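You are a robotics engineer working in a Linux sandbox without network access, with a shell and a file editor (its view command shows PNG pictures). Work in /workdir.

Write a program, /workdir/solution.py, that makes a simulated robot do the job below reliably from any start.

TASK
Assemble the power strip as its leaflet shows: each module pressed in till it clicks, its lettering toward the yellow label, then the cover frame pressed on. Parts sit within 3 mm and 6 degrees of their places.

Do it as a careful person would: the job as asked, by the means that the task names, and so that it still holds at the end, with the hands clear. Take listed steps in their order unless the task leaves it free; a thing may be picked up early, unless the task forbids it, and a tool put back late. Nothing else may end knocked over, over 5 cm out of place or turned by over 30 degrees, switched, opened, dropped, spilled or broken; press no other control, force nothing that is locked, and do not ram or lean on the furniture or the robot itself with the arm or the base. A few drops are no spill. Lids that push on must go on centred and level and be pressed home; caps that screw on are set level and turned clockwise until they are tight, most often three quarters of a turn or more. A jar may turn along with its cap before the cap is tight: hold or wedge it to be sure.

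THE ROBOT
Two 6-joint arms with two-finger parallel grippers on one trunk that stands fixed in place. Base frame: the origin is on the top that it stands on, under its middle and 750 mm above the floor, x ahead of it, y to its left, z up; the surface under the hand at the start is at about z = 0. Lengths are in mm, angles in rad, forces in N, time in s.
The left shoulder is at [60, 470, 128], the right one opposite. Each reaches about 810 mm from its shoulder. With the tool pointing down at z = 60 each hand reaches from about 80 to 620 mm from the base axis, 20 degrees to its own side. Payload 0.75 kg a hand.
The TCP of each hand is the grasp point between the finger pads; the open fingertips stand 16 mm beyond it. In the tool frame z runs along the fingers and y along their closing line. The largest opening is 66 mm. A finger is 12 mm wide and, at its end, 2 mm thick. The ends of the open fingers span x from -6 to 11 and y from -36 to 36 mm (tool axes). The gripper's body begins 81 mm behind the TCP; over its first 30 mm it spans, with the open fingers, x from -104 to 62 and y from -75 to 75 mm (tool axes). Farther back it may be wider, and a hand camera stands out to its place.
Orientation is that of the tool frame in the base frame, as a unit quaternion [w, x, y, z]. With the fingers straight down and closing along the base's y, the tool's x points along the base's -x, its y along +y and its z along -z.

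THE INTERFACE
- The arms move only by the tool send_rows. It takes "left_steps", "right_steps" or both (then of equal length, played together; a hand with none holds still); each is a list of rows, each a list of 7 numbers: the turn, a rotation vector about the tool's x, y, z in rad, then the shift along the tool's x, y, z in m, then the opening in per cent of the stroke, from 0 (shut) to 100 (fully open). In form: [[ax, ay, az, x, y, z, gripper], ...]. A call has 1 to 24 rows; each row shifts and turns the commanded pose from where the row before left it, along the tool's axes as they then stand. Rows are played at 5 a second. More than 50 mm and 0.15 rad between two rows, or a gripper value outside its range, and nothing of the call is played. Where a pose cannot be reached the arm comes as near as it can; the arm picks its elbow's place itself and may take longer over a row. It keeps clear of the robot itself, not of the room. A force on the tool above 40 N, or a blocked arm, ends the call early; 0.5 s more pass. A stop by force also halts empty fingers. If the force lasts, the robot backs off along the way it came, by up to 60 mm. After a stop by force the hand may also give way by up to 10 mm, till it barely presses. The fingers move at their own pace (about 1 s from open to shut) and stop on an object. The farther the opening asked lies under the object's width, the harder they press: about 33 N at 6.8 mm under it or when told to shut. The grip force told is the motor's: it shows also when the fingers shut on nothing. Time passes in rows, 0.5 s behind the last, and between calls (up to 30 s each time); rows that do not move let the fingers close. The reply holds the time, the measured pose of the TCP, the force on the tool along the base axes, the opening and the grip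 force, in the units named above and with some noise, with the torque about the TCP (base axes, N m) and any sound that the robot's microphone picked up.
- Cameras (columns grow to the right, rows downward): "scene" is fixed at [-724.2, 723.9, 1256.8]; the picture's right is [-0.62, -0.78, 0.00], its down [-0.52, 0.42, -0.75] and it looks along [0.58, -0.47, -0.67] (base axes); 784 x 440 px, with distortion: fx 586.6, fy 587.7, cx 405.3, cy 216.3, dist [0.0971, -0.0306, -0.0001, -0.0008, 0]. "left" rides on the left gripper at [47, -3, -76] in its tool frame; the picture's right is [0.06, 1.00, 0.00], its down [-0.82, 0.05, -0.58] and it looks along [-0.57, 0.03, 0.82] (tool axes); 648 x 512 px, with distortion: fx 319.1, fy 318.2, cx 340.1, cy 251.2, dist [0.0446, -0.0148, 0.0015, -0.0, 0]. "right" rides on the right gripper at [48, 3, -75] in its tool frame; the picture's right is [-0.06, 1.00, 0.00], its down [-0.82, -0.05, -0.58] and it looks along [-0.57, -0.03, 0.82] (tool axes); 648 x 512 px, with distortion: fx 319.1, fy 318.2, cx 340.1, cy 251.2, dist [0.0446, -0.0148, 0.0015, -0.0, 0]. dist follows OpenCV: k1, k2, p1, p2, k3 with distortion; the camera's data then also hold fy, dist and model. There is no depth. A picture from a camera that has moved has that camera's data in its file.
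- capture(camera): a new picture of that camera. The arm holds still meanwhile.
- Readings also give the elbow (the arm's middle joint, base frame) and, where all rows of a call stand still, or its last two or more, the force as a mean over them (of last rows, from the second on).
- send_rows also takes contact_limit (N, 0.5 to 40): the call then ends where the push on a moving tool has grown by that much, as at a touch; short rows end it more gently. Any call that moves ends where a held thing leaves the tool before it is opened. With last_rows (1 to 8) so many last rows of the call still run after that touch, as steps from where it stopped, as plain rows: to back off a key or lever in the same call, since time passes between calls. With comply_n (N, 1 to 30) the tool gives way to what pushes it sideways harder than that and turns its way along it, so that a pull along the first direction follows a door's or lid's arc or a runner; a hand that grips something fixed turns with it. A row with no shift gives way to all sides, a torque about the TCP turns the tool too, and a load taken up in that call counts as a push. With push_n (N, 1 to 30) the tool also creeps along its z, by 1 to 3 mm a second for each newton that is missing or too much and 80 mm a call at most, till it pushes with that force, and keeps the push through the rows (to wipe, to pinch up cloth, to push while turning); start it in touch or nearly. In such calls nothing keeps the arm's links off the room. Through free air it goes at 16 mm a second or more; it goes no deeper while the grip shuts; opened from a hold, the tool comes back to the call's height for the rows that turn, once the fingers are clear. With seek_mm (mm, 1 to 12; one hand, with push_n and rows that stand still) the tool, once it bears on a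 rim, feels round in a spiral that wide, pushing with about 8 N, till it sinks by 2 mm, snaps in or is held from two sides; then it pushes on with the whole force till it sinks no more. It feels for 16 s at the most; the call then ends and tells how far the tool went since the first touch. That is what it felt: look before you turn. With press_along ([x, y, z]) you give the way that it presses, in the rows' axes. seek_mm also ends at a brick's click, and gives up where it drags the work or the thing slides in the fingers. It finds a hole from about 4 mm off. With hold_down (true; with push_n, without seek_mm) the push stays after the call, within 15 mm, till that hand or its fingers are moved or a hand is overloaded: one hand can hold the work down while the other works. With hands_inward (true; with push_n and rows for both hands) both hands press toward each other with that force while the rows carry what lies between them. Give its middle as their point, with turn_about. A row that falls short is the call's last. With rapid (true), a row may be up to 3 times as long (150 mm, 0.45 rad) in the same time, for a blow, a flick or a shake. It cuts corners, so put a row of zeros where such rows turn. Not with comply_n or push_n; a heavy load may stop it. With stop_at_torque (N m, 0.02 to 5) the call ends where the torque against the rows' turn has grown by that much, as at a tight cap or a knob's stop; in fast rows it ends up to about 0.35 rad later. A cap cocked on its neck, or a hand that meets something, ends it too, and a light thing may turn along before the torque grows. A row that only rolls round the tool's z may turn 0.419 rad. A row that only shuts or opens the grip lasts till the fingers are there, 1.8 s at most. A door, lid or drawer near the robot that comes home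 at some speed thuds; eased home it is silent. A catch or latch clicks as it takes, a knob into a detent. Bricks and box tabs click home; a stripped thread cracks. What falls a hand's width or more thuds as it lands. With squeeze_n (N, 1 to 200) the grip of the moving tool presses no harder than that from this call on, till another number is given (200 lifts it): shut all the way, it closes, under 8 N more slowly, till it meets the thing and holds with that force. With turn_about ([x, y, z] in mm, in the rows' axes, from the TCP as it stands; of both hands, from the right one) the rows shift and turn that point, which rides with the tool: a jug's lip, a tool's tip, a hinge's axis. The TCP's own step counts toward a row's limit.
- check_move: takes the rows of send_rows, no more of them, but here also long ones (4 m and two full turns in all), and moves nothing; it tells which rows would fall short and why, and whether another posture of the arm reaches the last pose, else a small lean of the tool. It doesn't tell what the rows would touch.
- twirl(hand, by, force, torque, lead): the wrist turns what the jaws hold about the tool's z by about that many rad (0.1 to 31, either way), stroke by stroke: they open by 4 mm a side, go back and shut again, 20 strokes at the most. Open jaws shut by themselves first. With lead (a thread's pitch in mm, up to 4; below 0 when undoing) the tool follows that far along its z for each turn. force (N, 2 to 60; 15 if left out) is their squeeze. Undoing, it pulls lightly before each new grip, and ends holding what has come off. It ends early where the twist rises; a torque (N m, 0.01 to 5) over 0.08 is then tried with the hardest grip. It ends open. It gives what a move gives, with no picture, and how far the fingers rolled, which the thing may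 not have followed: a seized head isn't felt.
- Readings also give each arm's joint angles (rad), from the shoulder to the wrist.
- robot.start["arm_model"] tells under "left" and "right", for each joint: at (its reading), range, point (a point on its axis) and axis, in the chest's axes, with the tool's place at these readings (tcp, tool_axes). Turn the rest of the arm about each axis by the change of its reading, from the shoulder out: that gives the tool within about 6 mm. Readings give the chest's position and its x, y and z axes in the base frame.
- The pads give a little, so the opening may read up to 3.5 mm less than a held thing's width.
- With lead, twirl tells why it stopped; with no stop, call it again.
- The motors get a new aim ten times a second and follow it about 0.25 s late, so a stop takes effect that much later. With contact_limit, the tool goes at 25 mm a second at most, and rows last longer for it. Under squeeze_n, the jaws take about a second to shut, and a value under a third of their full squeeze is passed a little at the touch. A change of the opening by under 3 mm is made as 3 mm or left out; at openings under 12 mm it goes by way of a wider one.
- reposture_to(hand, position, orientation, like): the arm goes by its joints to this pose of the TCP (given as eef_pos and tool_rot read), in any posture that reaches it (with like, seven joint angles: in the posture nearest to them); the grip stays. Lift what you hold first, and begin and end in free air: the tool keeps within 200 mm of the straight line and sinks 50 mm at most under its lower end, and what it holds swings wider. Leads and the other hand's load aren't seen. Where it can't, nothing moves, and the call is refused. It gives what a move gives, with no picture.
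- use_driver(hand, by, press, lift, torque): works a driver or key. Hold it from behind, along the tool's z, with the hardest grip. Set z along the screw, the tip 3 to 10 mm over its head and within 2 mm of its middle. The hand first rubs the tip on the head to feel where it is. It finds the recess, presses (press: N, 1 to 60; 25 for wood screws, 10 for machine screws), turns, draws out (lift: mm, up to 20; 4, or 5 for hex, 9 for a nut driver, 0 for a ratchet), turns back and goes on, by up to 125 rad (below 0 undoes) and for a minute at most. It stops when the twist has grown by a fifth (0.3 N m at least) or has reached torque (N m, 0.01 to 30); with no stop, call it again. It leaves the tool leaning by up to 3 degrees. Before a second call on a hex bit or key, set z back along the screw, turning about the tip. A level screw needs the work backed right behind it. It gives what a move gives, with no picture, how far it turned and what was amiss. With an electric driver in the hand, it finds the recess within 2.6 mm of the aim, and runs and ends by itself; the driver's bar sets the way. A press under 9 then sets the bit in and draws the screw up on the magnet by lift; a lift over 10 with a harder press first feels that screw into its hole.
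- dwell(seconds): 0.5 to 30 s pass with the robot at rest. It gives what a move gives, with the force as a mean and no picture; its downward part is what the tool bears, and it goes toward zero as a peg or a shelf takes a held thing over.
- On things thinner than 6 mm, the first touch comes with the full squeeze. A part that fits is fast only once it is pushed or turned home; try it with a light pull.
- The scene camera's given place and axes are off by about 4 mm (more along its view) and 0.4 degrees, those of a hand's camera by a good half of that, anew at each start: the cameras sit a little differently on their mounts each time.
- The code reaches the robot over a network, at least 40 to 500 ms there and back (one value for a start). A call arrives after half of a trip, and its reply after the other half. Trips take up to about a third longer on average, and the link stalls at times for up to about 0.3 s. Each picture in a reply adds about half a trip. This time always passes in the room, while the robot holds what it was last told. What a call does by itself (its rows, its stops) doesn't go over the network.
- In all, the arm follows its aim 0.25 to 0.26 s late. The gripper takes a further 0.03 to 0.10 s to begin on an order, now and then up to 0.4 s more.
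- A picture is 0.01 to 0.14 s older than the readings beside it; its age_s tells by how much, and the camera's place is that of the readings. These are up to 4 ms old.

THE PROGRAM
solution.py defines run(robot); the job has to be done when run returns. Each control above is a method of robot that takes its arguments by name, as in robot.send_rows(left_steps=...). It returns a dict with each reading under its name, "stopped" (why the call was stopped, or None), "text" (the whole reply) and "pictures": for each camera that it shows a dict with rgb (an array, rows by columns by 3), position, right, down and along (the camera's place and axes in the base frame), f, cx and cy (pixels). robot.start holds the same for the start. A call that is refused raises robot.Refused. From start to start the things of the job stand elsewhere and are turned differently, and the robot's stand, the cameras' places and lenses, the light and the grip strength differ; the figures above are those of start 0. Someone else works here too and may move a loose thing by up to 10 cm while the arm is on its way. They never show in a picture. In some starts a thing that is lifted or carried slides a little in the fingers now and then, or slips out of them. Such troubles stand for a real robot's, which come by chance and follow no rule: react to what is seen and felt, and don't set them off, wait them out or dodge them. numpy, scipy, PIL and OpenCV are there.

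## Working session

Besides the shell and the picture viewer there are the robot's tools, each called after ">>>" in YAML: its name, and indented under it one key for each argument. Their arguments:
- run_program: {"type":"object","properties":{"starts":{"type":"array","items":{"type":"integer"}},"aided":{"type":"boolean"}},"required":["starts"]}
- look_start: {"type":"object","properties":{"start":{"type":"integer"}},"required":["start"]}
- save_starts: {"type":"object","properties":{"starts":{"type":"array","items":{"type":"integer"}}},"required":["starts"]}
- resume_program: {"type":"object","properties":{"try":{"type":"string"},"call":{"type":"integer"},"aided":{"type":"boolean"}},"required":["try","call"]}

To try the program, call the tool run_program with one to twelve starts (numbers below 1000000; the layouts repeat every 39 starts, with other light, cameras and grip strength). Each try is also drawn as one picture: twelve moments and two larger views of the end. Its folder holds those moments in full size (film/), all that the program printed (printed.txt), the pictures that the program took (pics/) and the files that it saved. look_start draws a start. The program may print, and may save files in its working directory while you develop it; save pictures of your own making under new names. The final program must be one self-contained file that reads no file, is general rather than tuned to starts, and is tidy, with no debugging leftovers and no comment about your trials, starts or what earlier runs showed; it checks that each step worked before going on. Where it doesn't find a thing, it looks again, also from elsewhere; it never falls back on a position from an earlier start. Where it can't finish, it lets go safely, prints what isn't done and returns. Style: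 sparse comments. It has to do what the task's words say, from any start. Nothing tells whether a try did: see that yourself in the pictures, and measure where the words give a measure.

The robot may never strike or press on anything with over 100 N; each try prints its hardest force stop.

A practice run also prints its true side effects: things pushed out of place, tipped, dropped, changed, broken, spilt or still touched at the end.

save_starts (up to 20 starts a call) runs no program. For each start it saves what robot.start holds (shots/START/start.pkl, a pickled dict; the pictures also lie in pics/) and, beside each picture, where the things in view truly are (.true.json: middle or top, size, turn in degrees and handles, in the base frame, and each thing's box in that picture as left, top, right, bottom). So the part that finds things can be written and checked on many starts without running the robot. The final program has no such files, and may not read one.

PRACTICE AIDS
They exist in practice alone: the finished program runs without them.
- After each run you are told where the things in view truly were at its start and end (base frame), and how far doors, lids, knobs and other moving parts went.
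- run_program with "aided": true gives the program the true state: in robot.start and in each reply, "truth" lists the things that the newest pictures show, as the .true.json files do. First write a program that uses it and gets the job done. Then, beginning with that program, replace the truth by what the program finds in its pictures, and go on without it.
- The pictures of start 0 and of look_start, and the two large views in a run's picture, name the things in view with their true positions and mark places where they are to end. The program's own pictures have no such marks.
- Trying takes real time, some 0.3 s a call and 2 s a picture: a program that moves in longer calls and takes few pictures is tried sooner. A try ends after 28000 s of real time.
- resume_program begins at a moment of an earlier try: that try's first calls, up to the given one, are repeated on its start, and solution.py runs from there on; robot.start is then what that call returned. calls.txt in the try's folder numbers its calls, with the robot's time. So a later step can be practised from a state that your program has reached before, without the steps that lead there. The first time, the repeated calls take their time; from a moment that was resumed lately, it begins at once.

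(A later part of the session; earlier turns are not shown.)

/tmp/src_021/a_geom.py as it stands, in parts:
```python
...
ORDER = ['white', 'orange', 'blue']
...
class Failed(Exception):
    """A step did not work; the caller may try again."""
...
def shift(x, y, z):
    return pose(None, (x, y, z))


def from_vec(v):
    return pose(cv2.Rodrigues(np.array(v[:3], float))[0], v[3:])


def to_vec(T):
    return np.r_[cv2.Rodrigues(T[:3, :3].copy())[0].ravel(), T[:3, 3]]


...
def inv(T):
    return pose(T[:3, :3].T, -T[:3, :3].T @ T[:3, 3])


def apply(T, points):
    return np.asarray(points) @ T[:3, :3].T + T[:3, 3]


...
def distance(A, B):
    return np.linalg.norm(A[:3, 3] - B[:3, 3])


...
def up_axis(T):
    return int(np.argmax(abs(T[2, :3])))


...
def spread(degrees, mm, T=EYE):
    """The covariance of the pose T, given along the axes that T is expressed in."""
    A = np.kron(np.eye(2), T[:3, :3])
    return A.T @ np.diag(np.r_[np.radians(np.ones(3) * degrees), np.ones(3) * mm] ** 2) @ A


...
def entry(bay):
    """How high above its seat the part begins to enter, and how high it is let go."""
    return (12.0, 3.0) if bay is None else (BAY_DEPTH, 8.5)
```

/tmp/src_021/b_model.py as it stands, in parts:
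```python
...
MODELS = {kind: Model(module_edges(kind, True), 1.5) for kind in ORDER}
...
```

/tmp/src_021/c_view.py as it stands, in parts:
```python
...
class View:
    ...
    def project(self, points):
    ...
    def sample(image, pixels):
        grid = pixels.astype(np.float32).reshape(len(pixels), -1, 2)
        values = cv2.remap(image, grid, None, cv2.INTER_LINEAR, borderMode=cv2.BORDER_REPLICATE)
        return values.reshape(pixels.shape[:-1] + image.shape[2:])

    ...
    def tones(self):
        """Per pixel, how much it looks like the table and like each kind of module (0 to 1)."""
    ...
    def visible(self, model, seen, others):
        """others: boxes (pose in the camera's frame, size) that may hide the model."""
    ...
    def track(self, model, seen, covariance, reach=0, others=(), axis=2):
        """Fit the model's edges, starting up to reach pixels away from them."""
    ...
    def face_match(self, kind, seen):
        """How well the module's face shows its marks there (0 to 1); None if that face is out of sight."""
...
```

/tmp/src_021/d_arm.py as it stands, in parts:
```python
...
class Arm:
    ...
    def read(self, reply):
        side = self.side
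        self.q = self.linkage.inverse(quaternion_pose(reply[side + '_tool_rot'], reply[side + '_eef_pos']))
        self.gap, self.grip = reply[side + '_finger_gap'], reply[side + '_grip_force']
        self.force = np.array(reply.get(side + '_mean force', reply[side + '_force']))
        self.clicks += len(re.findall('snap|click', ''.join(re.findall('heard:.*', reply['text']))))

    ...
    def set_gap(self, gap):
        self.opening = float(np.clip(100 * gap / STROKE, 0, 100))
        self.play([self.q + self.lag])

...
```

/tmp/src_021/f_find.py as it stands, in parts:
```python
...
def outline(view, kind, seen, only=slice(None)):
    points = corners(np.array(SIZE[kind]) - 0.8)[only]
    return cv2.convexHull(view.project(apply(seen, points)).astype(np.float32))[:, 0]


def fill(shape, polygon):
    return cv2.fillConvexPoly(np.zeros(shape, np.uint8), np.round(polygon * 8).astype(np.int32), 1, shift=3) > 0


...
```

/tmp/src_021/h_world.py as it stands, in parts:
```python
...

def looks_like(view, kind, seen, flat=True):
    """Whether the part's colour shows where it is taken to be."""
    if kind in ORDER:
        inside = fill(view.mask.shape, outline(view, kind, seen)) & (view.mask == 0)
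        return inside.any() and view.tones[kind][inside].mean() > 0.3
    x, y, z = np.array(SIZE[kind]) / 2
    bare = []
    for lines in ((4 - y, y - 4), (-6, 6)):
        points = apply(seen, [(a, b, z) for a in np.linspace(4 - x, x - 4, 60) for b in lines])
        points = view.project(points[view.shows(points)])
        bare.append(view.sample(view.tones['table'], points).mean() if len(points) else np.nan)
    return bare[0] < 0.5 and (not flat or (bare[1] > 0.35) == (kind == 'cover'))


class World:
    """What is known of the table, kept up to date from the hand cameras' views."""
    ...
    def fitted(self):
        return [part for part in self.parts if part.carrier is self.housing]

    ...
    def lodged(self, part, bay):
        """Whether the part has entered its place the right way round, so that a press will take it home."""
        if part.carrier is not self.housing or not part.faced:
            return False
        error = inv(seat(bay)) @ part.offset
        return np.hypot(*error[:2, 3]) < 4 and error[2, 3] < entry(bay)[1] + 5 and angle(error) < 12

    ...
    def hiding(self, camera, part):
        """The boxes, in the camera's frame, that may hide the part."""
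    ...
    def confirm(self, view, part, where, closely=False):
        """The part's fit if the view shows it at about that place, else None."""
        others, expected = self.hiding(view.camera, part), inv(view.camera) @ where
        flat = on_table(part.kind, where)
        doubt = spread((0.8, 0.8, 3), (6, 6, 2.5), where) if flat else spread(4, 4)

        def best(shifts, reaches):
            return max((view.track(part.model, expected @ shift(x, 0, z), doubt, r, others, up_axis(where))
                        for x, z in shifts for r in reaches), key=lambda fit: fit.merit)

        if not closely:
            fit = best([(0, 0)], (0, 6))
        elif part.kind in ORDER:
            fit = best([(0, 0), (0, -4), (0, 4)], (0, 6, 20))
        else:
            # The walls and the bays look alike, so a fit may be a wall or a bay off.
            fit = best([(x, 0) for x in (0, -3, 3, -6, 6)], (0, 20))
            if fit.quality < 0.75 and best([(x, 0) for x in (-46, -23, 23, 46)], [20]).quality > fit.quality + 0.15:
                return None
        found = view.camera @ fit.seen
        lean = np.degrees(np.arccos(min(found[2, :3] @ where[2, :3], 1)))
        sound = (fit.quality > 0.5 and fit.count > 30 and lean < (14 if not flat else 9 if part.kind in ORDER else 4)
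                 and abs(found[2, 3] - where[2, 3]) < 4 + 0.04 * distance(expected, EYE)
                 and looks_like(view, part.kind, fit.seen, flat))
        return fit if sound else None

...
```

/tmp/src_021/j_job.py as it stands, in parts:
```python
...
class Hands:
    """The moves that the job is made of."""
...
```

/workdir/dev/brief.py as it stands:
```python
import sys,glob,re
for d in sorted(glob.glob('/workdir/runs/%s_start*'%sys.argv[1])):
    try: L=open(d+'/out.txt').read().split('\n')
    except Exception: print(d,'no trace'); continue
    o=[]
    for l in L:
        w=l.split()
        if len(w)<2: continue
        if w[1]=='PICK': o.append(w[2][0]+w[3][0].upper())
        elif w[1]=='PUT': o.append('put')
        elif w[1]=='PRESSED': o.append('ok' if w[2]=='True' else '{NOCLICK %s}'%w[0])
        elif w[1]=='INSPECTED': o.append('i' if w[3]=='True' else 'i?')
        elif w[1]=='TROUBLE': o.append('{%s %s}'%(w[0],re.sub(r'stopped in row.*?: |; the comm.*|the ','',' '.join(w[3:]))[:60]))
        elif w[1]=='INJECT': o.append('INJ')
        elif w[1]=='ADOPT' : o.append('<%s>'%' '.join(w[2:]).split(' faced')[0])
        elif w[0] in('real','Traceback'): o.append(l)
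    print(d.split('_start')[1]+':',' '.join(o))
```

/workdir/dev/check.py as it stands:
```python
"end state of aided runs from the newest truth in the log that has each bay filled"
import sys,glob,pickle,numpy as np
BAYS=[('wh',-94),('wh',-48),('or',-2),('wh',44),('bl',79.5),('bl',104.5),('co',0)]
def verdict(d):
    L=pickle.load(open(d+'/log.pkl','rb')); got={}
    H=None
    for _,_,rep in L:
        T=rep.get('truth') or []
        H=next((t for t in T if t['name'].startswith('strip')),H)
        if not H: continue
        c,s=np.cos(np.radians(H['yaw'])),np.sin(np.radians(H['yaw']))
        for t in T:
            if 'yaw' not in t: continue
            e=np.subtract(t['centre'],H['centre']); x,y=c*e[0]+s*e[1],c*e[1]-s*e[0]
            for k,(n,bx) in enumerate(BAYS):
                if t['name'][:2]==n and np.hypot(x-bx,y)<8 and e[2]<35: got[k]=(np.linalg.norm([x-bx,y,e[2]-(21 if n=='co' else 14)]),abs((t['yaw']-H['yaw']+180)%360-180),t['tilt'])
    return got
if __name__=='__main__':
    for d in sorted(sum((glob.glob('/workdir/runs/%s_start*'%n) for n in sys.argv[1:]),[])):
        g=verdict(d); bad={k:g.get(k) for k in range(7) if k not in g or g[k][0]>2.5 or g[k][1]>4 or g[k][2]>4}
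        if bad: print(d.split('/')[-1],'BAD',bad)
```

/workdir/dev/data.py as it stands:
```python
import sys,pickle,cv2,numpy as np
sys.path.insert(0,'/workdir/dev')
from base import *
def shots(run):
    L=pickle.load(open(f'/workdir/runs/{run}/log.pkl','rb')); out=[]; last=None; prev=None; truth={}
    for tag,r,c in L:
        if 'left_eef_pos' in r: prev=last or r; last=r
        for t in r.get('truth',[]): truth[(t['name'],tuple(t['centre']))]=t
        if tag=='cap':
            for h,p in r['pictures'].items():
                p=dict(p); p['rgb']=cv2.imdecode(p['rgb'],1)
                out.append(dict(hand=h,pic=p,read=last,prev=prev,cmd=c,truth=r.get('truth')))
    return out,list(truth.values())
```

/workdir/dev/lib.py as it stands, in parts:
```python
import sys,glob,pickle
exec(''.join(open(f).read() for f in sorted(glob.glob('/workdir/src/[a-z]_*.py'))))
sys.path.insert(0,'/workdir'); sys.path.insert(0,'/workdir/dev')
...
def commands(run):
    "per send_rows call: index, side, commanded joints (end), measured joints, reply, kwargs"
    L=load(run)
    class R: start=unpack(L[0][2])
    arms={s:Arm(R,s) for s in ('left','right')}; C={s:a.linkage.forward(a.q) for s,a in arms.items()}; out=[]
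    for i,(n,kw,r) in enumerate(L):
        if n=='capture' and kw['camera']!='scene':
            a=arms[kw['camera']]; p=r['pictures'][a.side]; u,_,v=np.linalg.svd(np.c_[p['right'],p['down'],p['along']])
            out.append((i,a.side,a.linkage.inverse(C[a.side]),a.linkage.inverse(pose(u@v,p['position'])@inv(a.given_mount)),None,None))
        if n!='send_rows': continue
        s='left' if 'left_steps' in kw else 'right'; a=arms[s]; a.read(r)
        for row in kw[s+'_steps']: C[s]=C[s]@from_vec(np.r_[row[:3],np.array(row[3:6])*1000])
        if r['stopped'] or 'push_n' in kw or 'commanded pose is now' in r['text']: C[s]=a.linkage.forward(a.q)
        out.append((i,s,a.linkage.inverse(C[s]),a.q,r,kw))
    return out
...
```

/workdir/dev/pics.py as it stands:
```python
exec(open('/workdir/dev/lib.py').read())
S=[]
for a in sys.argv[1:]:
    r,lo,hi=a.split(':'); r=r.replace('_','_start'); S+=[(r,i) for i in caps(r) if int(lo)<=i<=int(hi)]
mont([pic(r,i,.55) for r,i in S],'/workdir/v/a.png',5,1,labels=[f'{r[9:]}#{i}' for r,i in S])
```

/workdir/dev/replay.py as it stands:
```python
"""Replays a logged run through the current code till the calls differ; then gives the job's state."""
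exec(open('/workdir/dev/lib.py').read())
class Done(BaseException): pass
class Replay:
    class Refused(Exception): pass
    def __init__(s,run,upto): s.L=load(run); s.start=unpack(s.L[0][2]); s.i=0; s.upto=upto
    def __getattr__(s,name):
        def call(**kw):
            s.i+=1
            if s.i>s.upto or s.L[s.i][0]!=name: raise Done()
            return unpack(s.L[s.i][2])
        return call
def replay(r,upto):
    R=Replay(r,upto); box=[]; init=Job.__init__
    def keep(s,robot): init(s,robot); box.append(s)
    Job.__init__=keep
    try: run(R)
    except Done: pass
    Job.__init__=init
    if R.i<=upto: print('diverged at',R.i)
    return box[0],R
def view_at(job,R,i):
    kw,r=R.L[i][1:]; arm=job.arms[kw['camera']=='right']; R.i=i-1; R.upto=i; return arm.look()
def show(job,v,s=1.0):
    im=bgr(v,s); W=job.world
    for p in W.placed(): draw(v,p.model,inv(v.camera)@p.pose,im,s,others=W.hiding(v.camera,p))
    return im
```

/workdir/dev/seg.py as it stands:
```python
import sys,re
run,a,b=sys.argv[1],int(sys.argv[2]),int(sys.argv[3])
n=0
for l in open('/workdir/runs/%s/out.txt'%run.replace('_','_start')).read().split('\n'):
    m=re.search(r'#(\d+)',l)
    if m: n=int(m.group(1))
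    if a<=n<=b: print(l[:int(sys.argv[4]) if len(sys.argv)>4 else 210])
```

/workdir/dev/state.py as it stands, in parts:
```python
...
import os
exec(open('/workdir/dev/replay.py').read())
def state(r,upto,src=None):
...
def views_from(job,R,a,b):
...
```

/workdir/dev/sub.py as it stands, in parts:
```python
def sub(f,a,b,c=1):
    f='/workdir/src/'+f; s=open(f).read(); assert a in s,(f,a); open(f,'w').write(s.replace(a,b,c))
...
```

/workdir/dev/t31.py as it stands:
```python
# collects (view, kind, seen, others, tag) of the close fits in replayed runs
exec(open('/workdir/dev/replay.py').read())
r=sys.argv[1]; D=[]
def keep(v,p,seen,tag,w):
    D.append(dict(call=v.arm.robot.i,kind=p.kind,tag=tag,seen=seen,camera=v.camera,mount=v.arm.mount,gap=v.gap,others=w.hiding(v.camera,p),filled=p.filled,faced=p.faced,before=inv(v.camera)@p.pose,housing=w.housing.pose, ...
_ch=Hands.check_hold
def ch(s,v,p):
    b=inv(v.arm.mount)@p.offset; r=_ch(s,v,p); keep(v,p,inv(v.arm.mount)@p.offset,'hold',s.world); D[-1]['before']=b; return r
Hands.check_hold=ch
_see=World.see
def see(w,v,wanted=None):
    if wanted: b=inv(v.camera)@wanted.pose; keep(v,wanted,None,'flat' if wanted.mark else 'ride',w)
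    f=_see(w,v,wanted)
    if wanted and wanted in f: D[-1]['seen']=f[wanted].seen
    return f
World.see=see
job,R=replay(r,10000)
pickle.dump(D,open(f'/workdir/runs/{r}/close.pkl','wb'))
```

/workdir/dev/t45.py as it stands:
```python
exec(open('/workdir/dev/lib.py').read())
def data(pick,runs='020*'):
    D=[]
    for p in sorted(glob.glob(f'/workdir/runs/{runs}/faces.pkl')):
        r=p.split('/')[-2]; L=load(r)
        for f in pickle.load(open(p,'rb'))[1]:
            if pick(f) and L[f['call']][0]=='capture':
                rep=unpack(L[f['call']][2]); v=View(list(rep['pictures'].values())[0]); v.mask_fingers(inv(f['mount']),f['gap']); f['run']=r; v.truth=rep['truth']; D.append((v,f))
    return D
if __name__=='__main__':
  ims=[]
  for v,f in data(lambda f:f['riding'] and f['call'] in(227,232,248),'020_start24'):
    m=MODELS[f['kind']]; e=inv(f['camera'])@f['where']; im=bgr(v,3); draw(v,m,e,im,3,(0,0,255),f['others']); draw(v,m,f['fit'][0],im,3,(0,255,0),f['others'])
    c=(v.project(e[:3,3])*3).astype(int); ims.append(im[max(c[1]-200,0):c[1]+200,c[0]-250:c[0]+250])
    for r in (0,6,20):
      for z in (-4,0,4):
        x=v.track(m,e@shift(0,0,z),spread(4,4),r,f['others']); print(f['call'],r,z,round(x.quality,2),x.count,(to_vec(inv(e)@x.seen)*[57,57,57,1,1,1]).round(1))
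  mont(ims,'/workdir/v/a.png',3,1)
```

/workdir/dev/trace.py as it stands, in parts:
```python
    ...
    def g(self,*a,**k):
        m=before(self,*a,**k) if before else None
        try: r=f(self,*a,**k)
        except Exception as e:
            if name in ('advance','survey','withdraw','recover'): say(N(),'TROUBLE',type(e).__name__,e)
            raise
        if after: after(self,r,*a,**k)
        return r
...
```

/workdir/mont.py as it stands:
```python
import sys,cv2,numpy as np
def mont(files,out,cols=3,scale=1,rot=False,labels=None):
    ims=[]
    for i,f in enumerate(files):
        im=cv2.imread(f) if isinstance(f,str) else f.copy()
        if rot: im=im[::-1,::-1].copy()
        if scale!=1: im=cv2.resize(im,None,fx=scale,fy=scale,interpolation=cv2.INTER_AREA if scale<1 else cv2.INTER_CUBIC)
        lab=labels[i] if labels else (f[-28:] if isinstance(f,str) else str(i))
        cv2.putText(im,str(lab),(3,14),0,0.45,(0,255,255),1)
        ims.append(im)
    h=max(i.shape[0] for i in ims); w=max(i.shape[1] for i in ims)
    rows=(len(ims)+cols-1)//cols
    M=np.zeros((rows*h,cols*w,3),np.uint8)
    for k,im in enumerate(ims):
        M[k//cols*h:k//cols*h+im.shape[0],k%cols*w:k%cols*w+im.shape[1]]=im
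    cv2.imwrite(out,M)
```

```bash
cd /workdir; cat > dev/t49.py <<'E'
"choice among multi-start module fits: height of a lodged module above its seat (truly about 9.5)"
__name__='x'; exec(open('/workdir/dev/t45.py').read())
rng=np.random.default_rng(0)
def col(v,k,m,s,o):
    i=v.visible(m,s,o); i=i[m.outline[i]]
    if not len(i): return 0
    P=m.points[i]; P=P-np.sign(P)*1.2
    return v.sample(v.tones[k],v.project(apply(s,P))).mean()
for kind_ in ('blue','white','orange'):
  D=data(lambda f:f['kind']==kind_ and f['fit'] and f['faced'] and f['riding']); out={}; C=[]
  for v,f in D:
    k=f['kind']; m=MODELS[k]; o=f['others']; H=inv(f['housing'])@f['camera']
    if abs((inv(f['housing'])@f['where'])[2,3]-22.5)>.1: continue
    for _ in range(3):
        e=inv(f['camera'])@f['where']@from_vec(rng.normal(size=6)*[.01,.01,.01,.7,.7,.7])
        F=[v.track(m,e@shift(0,0,z),spread(4,4),r,o) for r in (0,6,20) for z in (0,-4,4)]
        for x in F: x.c=col(v,k,m,x.seen,o); x.f=v.face_match(k,x.seen) or 0
        C.append(F[0].c)
        for kn,key in (('merit',lambda x:x.merit),('near',lambda x:x.merit*(1-.02*distance(x.seen,e))),('col',lambda x:x.merit*x.c),('halfcol',lambda x:x.merit*(1+x.c)),('face',lambda x:x.quality+x.f)):
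            out.setdefault(kn,[]).append((H@max(F,key=key).seen)[2,3]-14)
  print(kind_,len(C),np.percentile(C,[0,10,50,90]))
  for kn,z in out.items(): print('  ',kn,np.percentile(z,[0,2,10,50,90,98,100]))
E
time OMP_NUM_THREADS=1 python dev/t49.py
```

```text
blue 72 [0.5 0.8 1.  1. ]
   merit [ 7.25  7.62  8.07  9.71 10.54 10.73 11.07]
   near [ 7.21  7.62  8.07  9.66 10.54 10.76 10.97]
   col [ 7.52  7.76  8.09  9.73 10.54 10.79 11.07]
   halfcol [ 7.52  7.77  8.09  9.73 10.55 10.8  11.07]
   face [ 7.21  7.36  7.93  9.64 10.52 10.67 11.07]
white 108 [0.53 0.63 0.78 1.  ]
   merit [ 9.17  9.21  9.7  10.63 11.2  11.45 11.62]
   near [ 9.17  9.21  9.7  10.63 11.2  11.45 11.62]
   col [ 9.17  9.42  9.71 10.63 11.2  11.45 11.62]
   halfcol [ 9.17  9.21  9.7  10.63 11.2  11.45 11.62]
   face [ 9.17  9.21  9.7  10.63 11.2  11.45 11.62]
orange 36 [0.58 0.69 0.88 0.92]
   merit [ 9.99 10.   10.15 10.57 10.96 11.   11.01]
   near [ 7.96  8.07 10.   10.57 10.96 11.   11.01]
   col [ 7.58  9.26 10.02 10.45 10.96 11.   11.01]
   halfcol [ 9.97  9.98 10.07 10.45 10.96 11.   11.01]
   face [ 7.96  8.   10.02 10.51 10.96 11.   11.01]
real	1m21.631s
user	1m19.974s
sys	0m1.436s
```

```bash
cd /workdir; cat > dev/t48.py <<'E'
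exec(open('/workdir/dev/state.py').read())
def col(v,k,m,s,o):
    i=v.visible(m,s,o); i=i[m.outline[i]]
    if not len(i): return 0
    P=m.points[i]; P=P-np.sign(P)*1.2
    return v.sample(v.tones[k],v.project(apply(s,P))).mean()
for r,a,bs in (('021_start27',228,(231,256,281,306,331)),('021_start38',283,(286,311))):
  for b in bs:
    job,R=state(r,a); W=job.world
    v=views_from(job,R,b-3,b)[-1]
    p=[p for p in W.fitted() if p not in W.seated][0]
    e=inv(v.camera)@p.pose; o=W.hiding(v.camera,p)
    F=[v.track(p.model,e@shift(0,0,z),spread(4,4),r,o) for r in (0,6,20) for z in (0,-4,4)]
    for x in F: x.c=col(v,'blue',p.model,x.seen,o); x.f=v.face_match('blue',x.seen) or 0
    print(r,b,[(kn,round(to_vec(inv(e)@x.seen)[5]+8.5,1).item(),round(x.quality,2).item()) for kn,key in (('merit',lambda x:x.merit),('near',lambda x:x.merit*(1-.02*distance(x.seen,e))),('col',lambda x:x.merit*x.c),('halfcol',lambda x:x.merit*(1+x.c)),('face',lambda x:x.quality+x.f)) for x in [max(F,key=key)]])
E
time OMP_NUM_THREADS=1 python dev/t48.py
```

```text
021_start27 231 [('merit', 15.9, 0.64), ('near', 15.9, 0.64), ('col', 15.9, 0.64), ('halfcol', 15.9, 0.64), ('face', 15.9, 0.64)]
021_start27 256 [('merit', 9.3, 0.67), ('near', 9.3, 0.67), ('col', 9.3, 0.67), ('halfcol', 9.3, 0.67), ('face', 9.4, 0.67)]
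021_start27 281 [('merit', 15.3, 0.69), ('near', 8.6, 0.62), ('col', 10.5, 0.62), ('halfcol', 15.3, 0.69), ('face', 8.6, 0.62)]
021_start27 306 [('merit', 15.9, 0.67), ('near', 8.3, 0.65), ('col', 7.9, 0.62), ('halfcol', 7.9, 0.62), ('face', 8.3, 0.65)]
021_start27 331 [('merit', 13.8, 0.65), ('near', 8.6, 0.61), ('col', 8.6, 0.61), ('halfcol', 13.8, 0.65), ('face', 8.6, 0.61)]
021_start38 286 [('merit', 15.9, 0.71), ('near', 11.2, 0.71), ('col', 11.2, 0.71), ('halfcol', 11.2, 0.71), ('face', 11.2, 0.71)]
021_start38 311 [('merit', 9.7, 0.69), ('near', 9.6, 0.69), ('col', 9.7, 0.69), ('halfcol', 9.7, 0.69), ('face', 9.7, 0.69)]
real	0m5.377s
user	0m4.980s
sys	0m0.330s
```

```bash
cd /workdir; cat > /tmp/e10.py <<'E'
exec(open('/workdir/dev/sub.py').read())
sub('h_world.py',"""            return max((view.track(part.model, expected @ shift(x, 0, z), doubt, r, others, up_axis(where))
                        for x, z in shifts for r in reaches), key=lambda fit: fit.merit)
""","""            fits = [view.track(part.model, expected @ shift(x, 0, z), doubt, reach, others, up_axis(where))
                    for x, z in shifts for reach in reaches]
            return max(fits, key=lambda fit: fit.merit / (50 + abs((view.camera @ fit.seen - where)[2, 3])))
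""")
sub('h_world.py',"error[2, 3] < entry(bay)[1] + 5 and","error[2, 3] < 2 * entry(bay)[1] + 1 and")
E
python /tmp/e10.py; grep -n "def lodged" -A7 src/h_world.py; ./build.sh dev/hook.py dev/trace.py dev/inject.py; rm -rf /tmp/src_022; cp -r src /tmp/src_022
```

```text
95:    def lodged(self, part, bay):
96-        """Whether the part has entered its place the right way round, so that a press will take it home."""
97-        if part.carrier is not self.housing or not part.faced:
98-            return False
99-        error = inv(seat(bay)) @ part.offset
100-        return np.hypot(*error[:2, 3]) < 4 and error[2, 3] < 2 * entry(bay)[1] + 1 and angle(error) < 12
101-
102-    def fix(self, part, bay):
1975 solution.py
```

```bash
cd /workdir; python - <<'E'
exec(open('/workdir/dev/sub.py').read())
sub('h_world.py',"error[2, 3] < 2 * entry(bay)[1] + 1 and","error[2, 3] < (8 if bay is None else 18) and")
E
./build.sh dev/hook.py dev/trace.py dev/inject.py; rm -rf /tmp/src_022; cp -r src /tmp/src_022
```

```text
1975 solution.py
```

>>> run_program:
  starts: [1,3,8,13,20,22]
  aided: true

```text
start 1: the program ran to its end; ended at 1014 s after 564 calls; force stops 0; side effects: none; picture: runs/022_start1/film.png
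truly, at the start (base frame, mm): strip housing middle [248.0, -54.0, 15.0], turned -86.0 degrees; white socket module middle [142.0, 327.0, 13.0], turned -6.0 degrees; white socket module middle [487.0, -341.0, 13.0], turned 144.0 degrees; orange charger module middle [206.0, -415.0, 13.0], turned 167.0 degrees; white socket module middle [146.0, 39.0, 13.0], turned -80.0 degrees; blue data module middle [171.0, -184.0, 11.0], turned -42.0 degrees; blue data module middle [292.0, 266.0, 11.0], turned 6.0 degrees; cover frame middle [345.0, -31.0, 6.0], turned -92.0 degrees; power strip leaflet middle [526.0, -21.0, 133.0], turned -88.0 degrees
truly, at the end (base frame, mm): strip housing middle [248.0, -54.0, 15.0], turned -86.0 degrees; white socket module middle [251.0, -98.0, 30.0], turned -86.0 degrees; white socket module middle [245.0, -6.0, 29.0], turned -86.0 degrees; orange charger module middle [248.0, -52.0, 29.0], turned -86.0 degrees; white socket module middle [242.0, 40.0, 29.0], turned -86.0 degrees; blue data module middle [254.0, -133.0, 29.0], turned -86.0 degrees; blue data module middle [256.0, -158.0, 29.0], turned -86.0 degrees; cover frame middle [248.0, -54.0, 36.0], turned -86.0 degrees; tea towel middle [446.0, 465.0, 3.0], its own corners [[320.0, 565.0, 1.0], [319.0, 559.0, 3.0], [327.0, 560.0, 4.0], [330.0, 563.0, 7.0]], 26% lying open
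The power strip is assembled.

start 3: the program ran to its end; ended at 2048 s after 892 calls; force stops 0; side effects: strip cover is still touched; picture: runs/022_start3/film.png
truly, at the start (base frame, mm): strip housing middle [91.0, 110.0, 15.0], turned 7.0 degrees; white socket module middle [181.0, 254.0, 13.0], turned 136.0 degrees; white socket module middle [-4.0, -203.0, 13.0], turned 140.0 degrees; orange charger module middle [340.0, -192.0, 13.0], turned -159.0 degrees; white socket module middle [13.0, 280.0, 13.0], turned 45.0 degrees; blue data module middle [96.0, -129.0, 11.0], turned -60.0 degrees; blue data module middle [199.0, -146.0, 11.0], turned 16.0 degrees; cover frame middle [267.0, -35.0, 6.0], turned -90.0 degrees; power strip leaflet middle [429.0, 100.0, 133.0], turned -90.0 degrees; tea towel middle [346.0, 465.0, 3.0], its own corners [[220.0, 565.0, 1.0], [219.0, 559.0, 3.0], [227.0, 560.0, 4.0], [230.0, 563.0, 7.0]], 26% lying open
truly, at the end (base frame, mm): strip housing middle [91.0, 110.0, 15.0], turned 6.0 degrees; white socket module middle [-2.0, 99.0, 29.0], turned 6.0 degrees; white socket module middle [135.0, 115.0, 29.0], turned 7.0 degrees; orange charger module middle [89.0, 110.0, 29.0], turned 6.0 degrees; white socket module middle [43.0, 104.0, 29.0], turned 6.0 degrees; blue data module middle [195.0, 121.0, 30.0], turned 6.0 degrees; blue data module middle [170.0, 119.0, 29.0], turned 6.0 degrees; cover frame middle [60.0, 67.0, 39.0], turned -13.0 degrees; tea towel middle [346.0, 465.0, 3.0], its own corners [[220.0, 565.0, 1.0], [219.0, 559.0, 3.0], [227.0, 560.0, 4.0], [230.0, 563.0, 7.0]], 26% lying open; power strip leaflet middle [429.0, 100.0, 133.0], turned -90.0 degrees
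Gave up: the cover is not to be found. Not done: the cover frame.

start 8: the program ran to its end; ended at 972 s after 527 calls; force stops 0; side effects: none; picture: runs/022_start8/film.png
truly, at the start (base frame, mm): strip housing middle [231.0, -97.0, 15.0], turned -86.0 degrees; white socket module middle [119.0, -171.0, 13.0], turned 8.0 degrees; white socket module middle [120.0, -9.0, 13.0], turned -40.0 degrees; orange charger module middle [316.0, -321.0, 13.0], turned 176.0 degrees; white socket module middle [253.0, 145.0, 13.0], turned 179.0 degrees; blue data module middle [178.0, -323.0, 11.0], turned 1.0 degrees; blue data module middle [164.0, 146.0, 11.0], turned -150.0 degrees; cover frame middle [320.0, -80.0, 6.0], turned -90.0 degrees; power strip leaflet middle [467.0, 66.0, 133.0], turned -90.0 degrees; tea towel middle [396.0, 415.0, 3.0], its own corners [[270.0, 515.0, 1.0], [269.0, 509.0, 3.0], [277.0, 510.0, 4.0], [280.0, 513.0, 7.0]], 26% lying open; used paper cup middle [716.0, -176.0, 46.0], turned -111.0 degrees
truly, at the end (base frame, mm): strip housing middle [231.0, -97.0, 15.0], turned -86.0 degrees; white socket module middle [228.0, -49.0, 29.0], turned -86.0 degrees; white socket module middle [224.0, -3.0, 29.0], turned -86.0 degrees; orange charger module middle [231.0, -95.0, 29.0], turned -86.0 degrees; white socket module middle [234.0, -141.0, 29.0], turned -86.0 degrees; blue data module middle [238.0, -201.0, 29.0], turned -86.0 degrees; blue data module middle [237.0, -176.0, 29.0], turned -86.0 degrees; cover frame middle [231.0, -97.0, 36.0], turned -86.0 degrees; tea towel middle [396.0, 415.0, 3.0], its own corners [[270.0, 515.0, 1.0], [269.0, 509.0, 3.0], [277.0, 510.0, 4.0], [280.0, 513.0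, 7.0]], 26% lying open; power strip leaflet middle [467.0, 66.0, 133.0], turned -90.0 degrees
The power strip is assembled.

start 13: the program ran to its end; ended at 894 s after 518 calls; force stops 0; side effects: none; picture: runs/022_start13/film.png
truly, at the start (base frame, mm): strip housing middle [200.0, -48.0, 15.0], turned 54.0 degrees; white socket module middle [349.0, 333.0, 13.0], turned -172.0 degrees; white socket module middle [326.0, -215.0, 13.0], turned -6.0 degrees; orange charger module middle [411.0, -320.0, 13.0], turned 30.0 degrees; white socket module middle [266.0, 243.0, 13.0], turned -176.0 degrees; blue data module middle [209.0, -235.0, 11.0], turned 129.0 degrees; blue data module middle [111.0, 155.0, 11.0], turned 121.0 degrees; cover frame middle [356.0, -13.0, 6.0], turned -90.0 degrees; power strip leaflet middle [523.0, 66.0, 133.0], turned -92.0 degrees; tea towel middle [446.0, 465.0, 3.0], its own corners [[320.0, 565.0, 1.0], [319.0, 559.0, 3.0], [327.0, 560.0, 4.0], [330.0, 563.0, 7.0]], 26% lying open
truly, at the end (base frame, mm): strip housing middle [200.0, -47.0, 15.0], turned 54.0 degrees; white socket module middle [226.0, -12.0, 29.0], turned 55.0 degrees; white socket module middle [146.0, -124.0, 29.0], turned 54.0 degrees; orange charger module middle [199.0, -49.0, 29.0], turned 54.0 degrees; white socket module middle [172.0, -87.0, 29.0], turned 54.0 degrees; blue data module middle [261.0, 38.0, 29.0], turned 54.0 degrees; blue data module middle [247.0, 17.0, 29.0], turned 54.0 degrees; cover frame middle [200.0, -47.0, 36.0], turned 55.0 degrees; tea towel middle [446.0, 465.0, 3.0], its own corners [[320.0, 565.0, 1.0], [319.0, 559.0, 3.0], [327.0, 560.0, 4.0], [330.0, 563.0, 7.0]], 26%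 lying open
The power strip is assembled.

start 20: the program ran to its end; ended at 1320 s after 730 calls; force stops 4, the hardest at 44 N; side effects: none; picture: runs/022_start20/film.png
truly, at the start (base frame, mm): strip housing middle [275.0, 61.0, 15.0], turned -96.0 degrees; white socket module middle [184.0, -18.0, 13.0], turned -94.0 degrees; white socket module middle [456.0, -267.0, 13.0], turned 63.0 degrees; orange charger module middle [115.0, -42.0, 13.0], turned -67.0 degrees; white socket module middle [121.0, 85.0, 13.0], turned -126.0 degrees; blue data module middle [137.0, -113.0, 11.0], turned -32.0 degrees; blue data module middle [197.0, 234.0, 11.0], turned 25.0 degrees; cover frame middle [364.0, 70.0, 6.0], turned -89.0 degrees; power strip leaflet middle [521.0, 178.0, 133.0], turned -90.0 degrees; tea towel middle [446.0, 565.0, 3.0], its own corners [[319.0, 665.0, 1.0], [319.0, 659.0, 3.0], [327.0, 660.0, 4.0], [330.0, 663.0, 7.0]], 26% lying open
truly, at the end (base frame, mm): strip housing middle [275.0, 61.0, 15.0], turned -96.0 degrees; white socket module middle [284.0, 154.0, 29.0], turned -96.0 degrees; white socket module middle [280.0, 109.0, 29.0], turned -96.0 degrees; orange charger module middle [275.0, 63.0, 29.0], turned -96.0 degrees; white socket module middle [270.0, 17.0, 29.0], turned -96.0 degrees; blue data module middle [264.0, -43.0, 29.0], turned -96.0 degrees; blue data module middle [267.0, -18.0, 29.0], turned -96.0 degrees; cover frame middle [275.0, 61.0, 36.0], turned -96.0 degrees; tea towel middle [446.0, 565.0, 3.0], its own corners [[319.0, 665.0, 1.0], [319.0, 659.0, 3.0], [327.0, 660.0, 4.0], [330.0, 663.0, 7.0]], 26% lying open; power strip leaflet middle [521.0, 178.0, 133.0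], turned -90.0 degrees
The power strip is assembled.

start 22: the program ran to its end; ended at 1377 s after 756 calls; force stops 0; side effects: none; picture: runs/022_start22/film.png
truly, at the start (base frame, mm): strip housing middle [273.0, 83.0, 15.0], turned -81.0 degrees; white socket module middle [237.0, 316.0, 13.0], turned -125.0 degrees; white socket module middle [194.0, -128.0, 13.0], turned 1.0 degrees; orange charger module middle [270.0, -109.0, 13.0], turned 146.0 degrees; white socket module middle [366.0, 118.0, 13.0], turned -21.0 degrees; blue data module middle [253.0, -193.0, 11.0], turned -6.0 degrees; blue data module middle [102.0, 124.0, 11.0], turned 148.0 degrees; cover frame middle [480.0, -168.0, 6.0], turned 118.0 degrees; power strip leaflet middle [529.0, 200.0, 133.0], turned -90.0 degrees; tea towel middle [446.0, 565.0, 3.0], its own corners [[320.0, 665.0, 1.0], [319.0, 659.0, 3.0], [327.0, 660.0, 4.0], [330.0, 663.0, 7.0]], 26% lying open
truly, at the end (base frame, mm): strip housing middle [273.0, 83.0, 15.0], turned -81.0 degrees; white socket module middle [266.0, 131.0, 29.0], turned -81.0 degrees; white socket module middle [280.0, 40.0, 29.0], turned -81.0 degrees; orange charger module middle [273.0, 85.0, 29.0], turned -81.0 degrees; white socket module middle [259.0, 176.0, 29.0], turned -81.0 degrees; blue data module middle [289.0, -20.0, 29.0], turned -81.0 degrees; blue data module middle [285.0, 5.0, 29.0], turned -81.0 degrees; cover frame middle [273.0, 83.0, 36.0], turned -81.0 degrees; power strip leaflet middle [529.0, 200.0, 133.0], turned -90.0 degrees; tea towel middle [446.0, 565.0, 3.0], its own corners [[320.0, 665.0, 1.0], [319.0, 659.0, 3.0], [327.0, 660.0, 4.0], [330.0, 663.0, 7.0]],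 26% lying open
The power strip is assembled.
```

```bash
cd /workdir; python dev/check.py 022; python dev/brief.py 022 | sed 's/INJ {#\([0-9]*\) injected}/INJ\1/g' | cut -c1-1800
```

```text
022_start20 BAD {6: (np.float64(0.0), 0.0, 180)}
022_start3 BAD {6: None}
1: wL ok wR INJ81 <white [248. -6. 41.] lean 15 up 2> wL ok wL {#128 white module is not where it was} <white [125. 238. 13.] lean 0 up 2> wL INJ146 <white [251. -57. 46.] lean 26 up 0> i wL put wR {#182 white module is not where it was} <white [189. 221. 21.] lean 0 up 1> i wL {#198 white module is not where it was} <white [190. 221. 21.] lean 0 up 0> i wL put wR ok oR INJ280 <orange [249. -54. 38.] lean 5 up 2> ok bR put bR INJ340 <blue [ 233. -150. 43.] lean 1 up 2> bR ok bL put bR INJ419 <blue [307. -14. 12.] lean 26 up 2> i? bR put i bR put bR ok cR ok real 749 cpu 197
13: wR INJ41 <white [197. -48. 46.] lean 1 up 2> wR ok wL ok wL INJ167 <white [275. 31. 43.] lean 3 up 2> wL ok oR INJ229 <orange [ 126. -121. 54.] lean 1 up 2> oR ok i bL put bL INJ320 <blue [191. 29. 13.] lean 0 up 2> bL ok bR put bL INJ405 <blue [266. 42. 40.] lean 26 up 2> bL ok cR INJ470 <cover [208. -55. 47.] lean 1 up 2> cR ok real 727 cpu 201
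20: wL ok wL INJ76 <cover [388. -25. 6.] lean 0 up 2> <white [279. 68. 45.] lean 33 up 2> i? wL put i wR ok wR {#158 white module is not where it was} <white [170. 142. 21.] lean 0 up 0> i wL {#174 white module is not where it was} <white [171. 142. 21.] lean 0 up 0> i wL put wR INJ223 <white [213. 98. 6.] lean 3 up 2> i? wR put i wR put wR ok oL ok bL put bR INJ407 <blue [177. -10. 13.] lean 0 up 2> {#418 blue module is not where it was} <blue [177. -11. 10.] lean 0 up 0> bR put bR ok bR put bR put bR INJ537 <blue [267. -54. 40.] lean 12 up 0> i bR put bR ok cL INJ622 <cover [366. 20. 6.] lean 0 up 2> cL {NOCLICK #676} {NOCLICK #699} {NOCLICK #723} real 960 cpu 283
22: wL INJ41 <white [284. 80. 44.] lean 1 up 2> wL ok wL {#88 white module is not where it was} <white [152. 335. 13.] lean 0 up 2> wR INJ107 <white [161. 80. 8.] lean 2 up 2> i? wL ok i? wR put i wL {#206 white module is not where it was} <white [ 152. -182. 21.] lean 0 up 1> i wR put wL INJ256 <white [381. 69. 5.] lean 6 up 2> i? wR put i wR {#302 white module is not where it was} <white [ 90. -141. 21.] lean 0 up 1> i wL {#315 white module is not where it was} <white [ 91. -142. 21.] lean 0 up 0> i wR put wL ok oR INJ399 <orange [377. 76. 13.] lean 0 up 2> i? oL put i oR put oL {#476 left arm held thing left tool} <orange [270. 86. 43.] lean 41 up 0> oR put oL ok bR put bR INJ578 ok bR put bR INJ641 <blue [170. 4. 10.] lean 0 up 0> i bL put bR ok cR INJ724 ok real 933 cpu 254
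3: wL INJ41 <white [106. 122. 43.] lean 2 up 2> wL ok wL INJ99 <white [71. 94. 43.] lean 1 up 2> wL ok wR INJ161 <white [149. 258. 6.] lean 3 up 2> i? wL put i wL {#239 white module is not where it was} <white [269. 321. 21.] lean 0 up 1> i wL put wL ok oR put oL INJ349 <orange [110. 16. 20.] lean 16 up 0> i oR put oL put oL ok bR put bL INJ477 <blue [184. 128. 48.] lean 3 up 2> bL ok bR put bL put bL ok cL INJ612 {#647 cover is not to be found} {#682 cover is not to be found} {#717 cover is not to be found} {#751 cover is not to be found} {#786 cover is not to be found} {#821 cover is not to be found} {#855 cover is not to be found} {#890 cover is not to be found} real 1615 cpu 604
8: wL INJ41 <white [226. -71. 47.] lean 1 up 2> wR ok wR INJ99 <white [ 254. -135. 43.] lean 2 up 2> wR ok wL INJ158 <white [221. -42. 55.] lean 2 up 2> wR ok oR ok i bL put bR INJ282 <blue [ 241. -200. 41.] lean 40 up 2> bR ok bR put bR {#357 right arm held thing left tool} <blue [ 166. -250. 14.] lean 11 up 2> i? bR {#376 blue module is not where it was} <blue [ 166. -248. 10.] lean 0 up 0> bR put bR INJ420 <blue [210. -22. 55.] lean 3 up 2> bR ok cR INJ478 <cover [ 240. -105. 47.] lean 1 up 2> cR ok real 770 cpu 223
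```

```bash
cd /workdir; python dev/seg.py 022_1 146 232 170; python dev/pics.py 022_1:180:204
```

```text
#146 TROUBLE Failed injected
#147 FIND white
   #154 see h0.60 c0.83 b0.80
   #154 see h0.65 c0.84 b0.76
   #154 ADOPT white [251. -57.  46.] lean 26 up 0 faced False ['0.97', '0.72'] ('wh', 249, -55, 44, -20, 90)
   #154 search 2 missing []
   #154 lodged False [ 38.9  81.5   1.9 -42.6   0.9  16. ]
   #157 see h0.73 c0.80 w0.81 b0.74
#157 INSPECTED white True
#157 PICK white left [252. -57.  45.] tilt 15.0 faced True
   #161 see h0.65 c0.71 w0.94
   #163 see h0.66 c0.73 w0.92
   #169 hold True [-0.7 -0.8  0.6  0.7  0.1 -0.8] gap 25.1 rel [37.  83.4  1.1  0.8  0.4 79.3] ('wh', 249, -56, 93, -21, 90)
#169 PUT white [190. 220.  21.] tilt 13.0
   #172 hold True [-0.1 -0.2  0.2 -0.1  0.1  0.1] gap 25.1 rel [  26.8   86.3  -26.2 -277.9  -43.9   51.2] ('wh', 185, 220, 65, -77, 88)
#178 PICK white right [190. 220.  21.] tilt 52.0 faced True
   #182 see b0.78
#182 TROUBLE Failed the white module is not where it was
#183 FIND white
   #187 see c0.91 b0.61
   #187 ADOPT white [189. 221.  21.] lean 0 up 1 faced False ['0.68'] ('wh', 188, 222, 21, -120, 90)
   #187 search 1 missing []
   #190 see h0.75 w0.61 b0.78 b0.74
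   #194 see w0.81 b0.78
#194 INSPECTED white True
#194 PICK white left [191. 221.  21.] tilt 52.0 faced True
   #198 see b0.80
#198 TROUBLE Failed the white module is not where it was
#199 FIND white
   #202 see b0.69
   #202 ADOPT white [190. 221.  21.] lean 0 up 0 faced False ['0.77'] ('wh', 188, 222, 21, -120, 90)
   #202 search 1 missing []
   #206 see h0.75 w0.60 b0.80 b0.74
   #210 see w0.66 b0.79
#210 INSPECTED white True
#210 PICK white left [191. 220.  21.] tilt 45.0 faced True
   #215 see w0.80 b0.69
   #217 see w0.85 b0.67
   #223 hold True [ 0.1 -0.7  0.4  0.2 -0.3  0.5] gap 40.9 rel [  26.6   86.   -26.1 -280.7  -40.4   56. ] ('wh', 188, 223, 71, -97, 89)
#223 PUT white [  90. -200.   13.] tilt 44.0
   #226 hold True [-0.2 -0.8 -0.4  0.1 -0.1  0. ] gap 40.9 rel [  -0.3   -0.1   -4.4  133.3 -172.4   41.1] ('wh', 85, -199, 56, -90, 1)
#232 PICK white right [  90. -200.   13.] tilt 0.0 faced True
```

View /workdir/v/a.png

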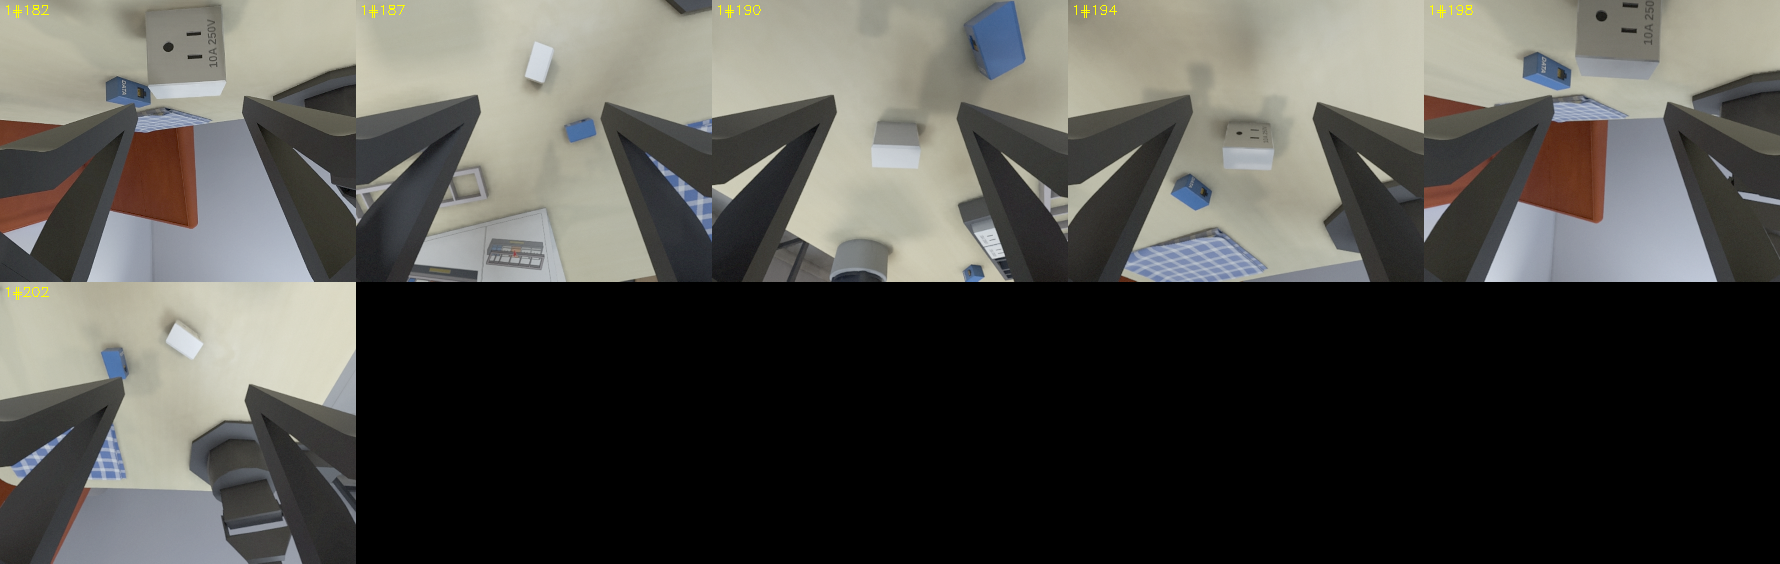

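```bash
cd /workdir; cat > dev/t50.py <<'E'
"why close confirms fail in a run (replayed with that run's code)"
import sys,os
r=sys.argv[1]; code=open('/workdir/dev/lib.py').read().replace('/workdir/src','/tmp/src_'+r[:3]); exec(code)
exec(open('/workdir/dev/replay.py').read().replace("exec(open('/workdir/dev/lib.py').read())",''))
if r[:3] in os.environ.get('INJ','022'):
    say=lambda *a:0; N=lambda:0
    inj=[int(l.split()[0][1:]) for l in open(f'/workdir/runs/{r}/out.txt') if 'INJECT' in l]
    _ins=Hands.insert; DONE=set()
    def ins(s,arm,part,bay):
        R=arm.robot; nxt=next((i for i in inj if i>=R.i),None)
        if nxt is not None and all(R.L[i][0]=='send_rows' for i in range(R.i+1,nxt+1)):
            for i in range(R.i+1,nxt+1):
                a=s.arms['right_steps' in R.L[i][1]]; a.read(R.L[i][2])
            R.i=nxt; arm.set_gap(66); raise Failed('injected')
        return _ins(s,arm,part,bay)
    Hands.insert=ins
_c=World.confirm; _l=looks_like
def conf(w,view,part,where,closely=False):
    global looks_like
    f=_c(w,view,part,where,closely)
    if closely and not f:
        looks_like=lambda *a:True; g=_c(w,view,part,where,closely); looks_like=_l
        inside=g and part.kind in ORDER and fill(view.mask.shape,outline(view,part.kind,g.seen))&(view.mask==0)
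        print(r,view.arm.robot.i,part.kind,g and ('q %.2f n %d'%(g.quality,g.count),'tone %.2f'%view.tones[part.kind][inside].mean() if part.kind in ORDER else ''),flush=True)
    return f
World.confirm=conf
if __name__=='__main__': replay(r,int(sys.argv[2]))
E
(OMP_NUM_THREADS=1 python dev/t50.py 022_start1 200 & OMP_NUM_THREADS=1 python dev/t50.py 022_start22 320; wait)
```

```text
022_start22 88 white None
022_start1 128 white None
022_start1 182 white ('q 0.72 n 190', 'tone 0.16')
022_start1 198 white ('q 0.79 n 147', 'tone 0.23')
022_start22 206 white ('q 0.77 n 190', 'tone 0.28')
022_start22 302 white ('q 0.77 n 132', 'tone 0.29')
022_start22 315 white ('q 0.82 n 189', 'tone 0.23')
```

```bash
cd /workdir; python - <<'E'
exec(open('/workdir/dev/sub.py').read())
sub('h_world.py',"def looks_like(view, kind, seen, flat=True):","def looks_like(view, kind, seen, flat=True, least=0.3):")
sub('h_world.py',"view.tones[kind][inside].mean() > 0.3","view.tones[kind][inside].mean() > least")
sub('h_world.py',"and looks_like(view, part.kind, fit.seen, flat))","and looks_like(view, part.kind, fit.seen, flat, 0.1 if closely else 0.3))")
E
python dev/seg.py 022_22 107 135 170; python dev/seg.py 022_22 256 280 170;  python dev/seg.py 022_3 612 650 150 | grep -v "see $"; python dev/pics.py 022_22:108:116 022_22:257:266 022_3:613:624
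```

```text
#107 TROUBLE Failed injected
#109 FIND white
   #116 see h0.87 c0.73 o0.86 b0.71 b0.90
   #116 see h0.77 c0.78
   #116 ADOPT white [161.  80.   8.] lean 2 up 2 faced False ['0.78', '0.86'] ('wh', 164, 82, 13, -72, 180)
   #116 search 2 missing []
   #119 see h0.74 o0.84 w0.91 b0.83
   #122 see h0.86 w0.69 b0.88
   #127 see h0.69 w0.76 w0.51 b0.76
#127 INSPECTED white False
#127 PICK white left [152. 334.  13.] tilt 25.0 faced True
   #131 see w0.84
   #133 see w0.90
#256 TROUBLE Failed injected
#258 FIND white
   #264 see h0.78 b0.88
   #264 see h0.76 c0.87 o0.90 b0.87
   #264 ADOPT white [381.  69.   5.] lean 6 up 2 faced False ['0.80', '0.78'] ('wh', 383, 73, 13, -105, 180)
   #264 search 2 missing []
   #264 lodged False [ -5.7  -2.1 155.8 -16.3 106.6 -21.1]
   #267 see h0.79 o0.89 w0.87
   #270 see h0.82 c0.86 w0.91 b0.82
   #273 see h0.77 c0.80 o0.74 w0.52 b0.81
#273 INSPECTED white False
#273 PICK white right [383.  71.  13.] tilt 43.0 faced False
   #277 see w0.62
   #279 see w0.64
#612 TROUBLE Failed injected
#614 FIND cover
   #620 see h0.69
   #620 see h0.61
   #620 search 2 missing ['cover']
   #623 see h0.69
   #623 see h0.61
   #623 search 3 missing ['cover']
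   #647 see h0.69
   #647 see h0.61
   #647 see h0.69
   #647 see h0.67
   #647 see h0.58
   #647 see h0.65
   #647 see h0.58
   #647 search 11 missing ['cover']
#647 TROUBLE Failed the cover is not to be found
#647 FIND cover
```

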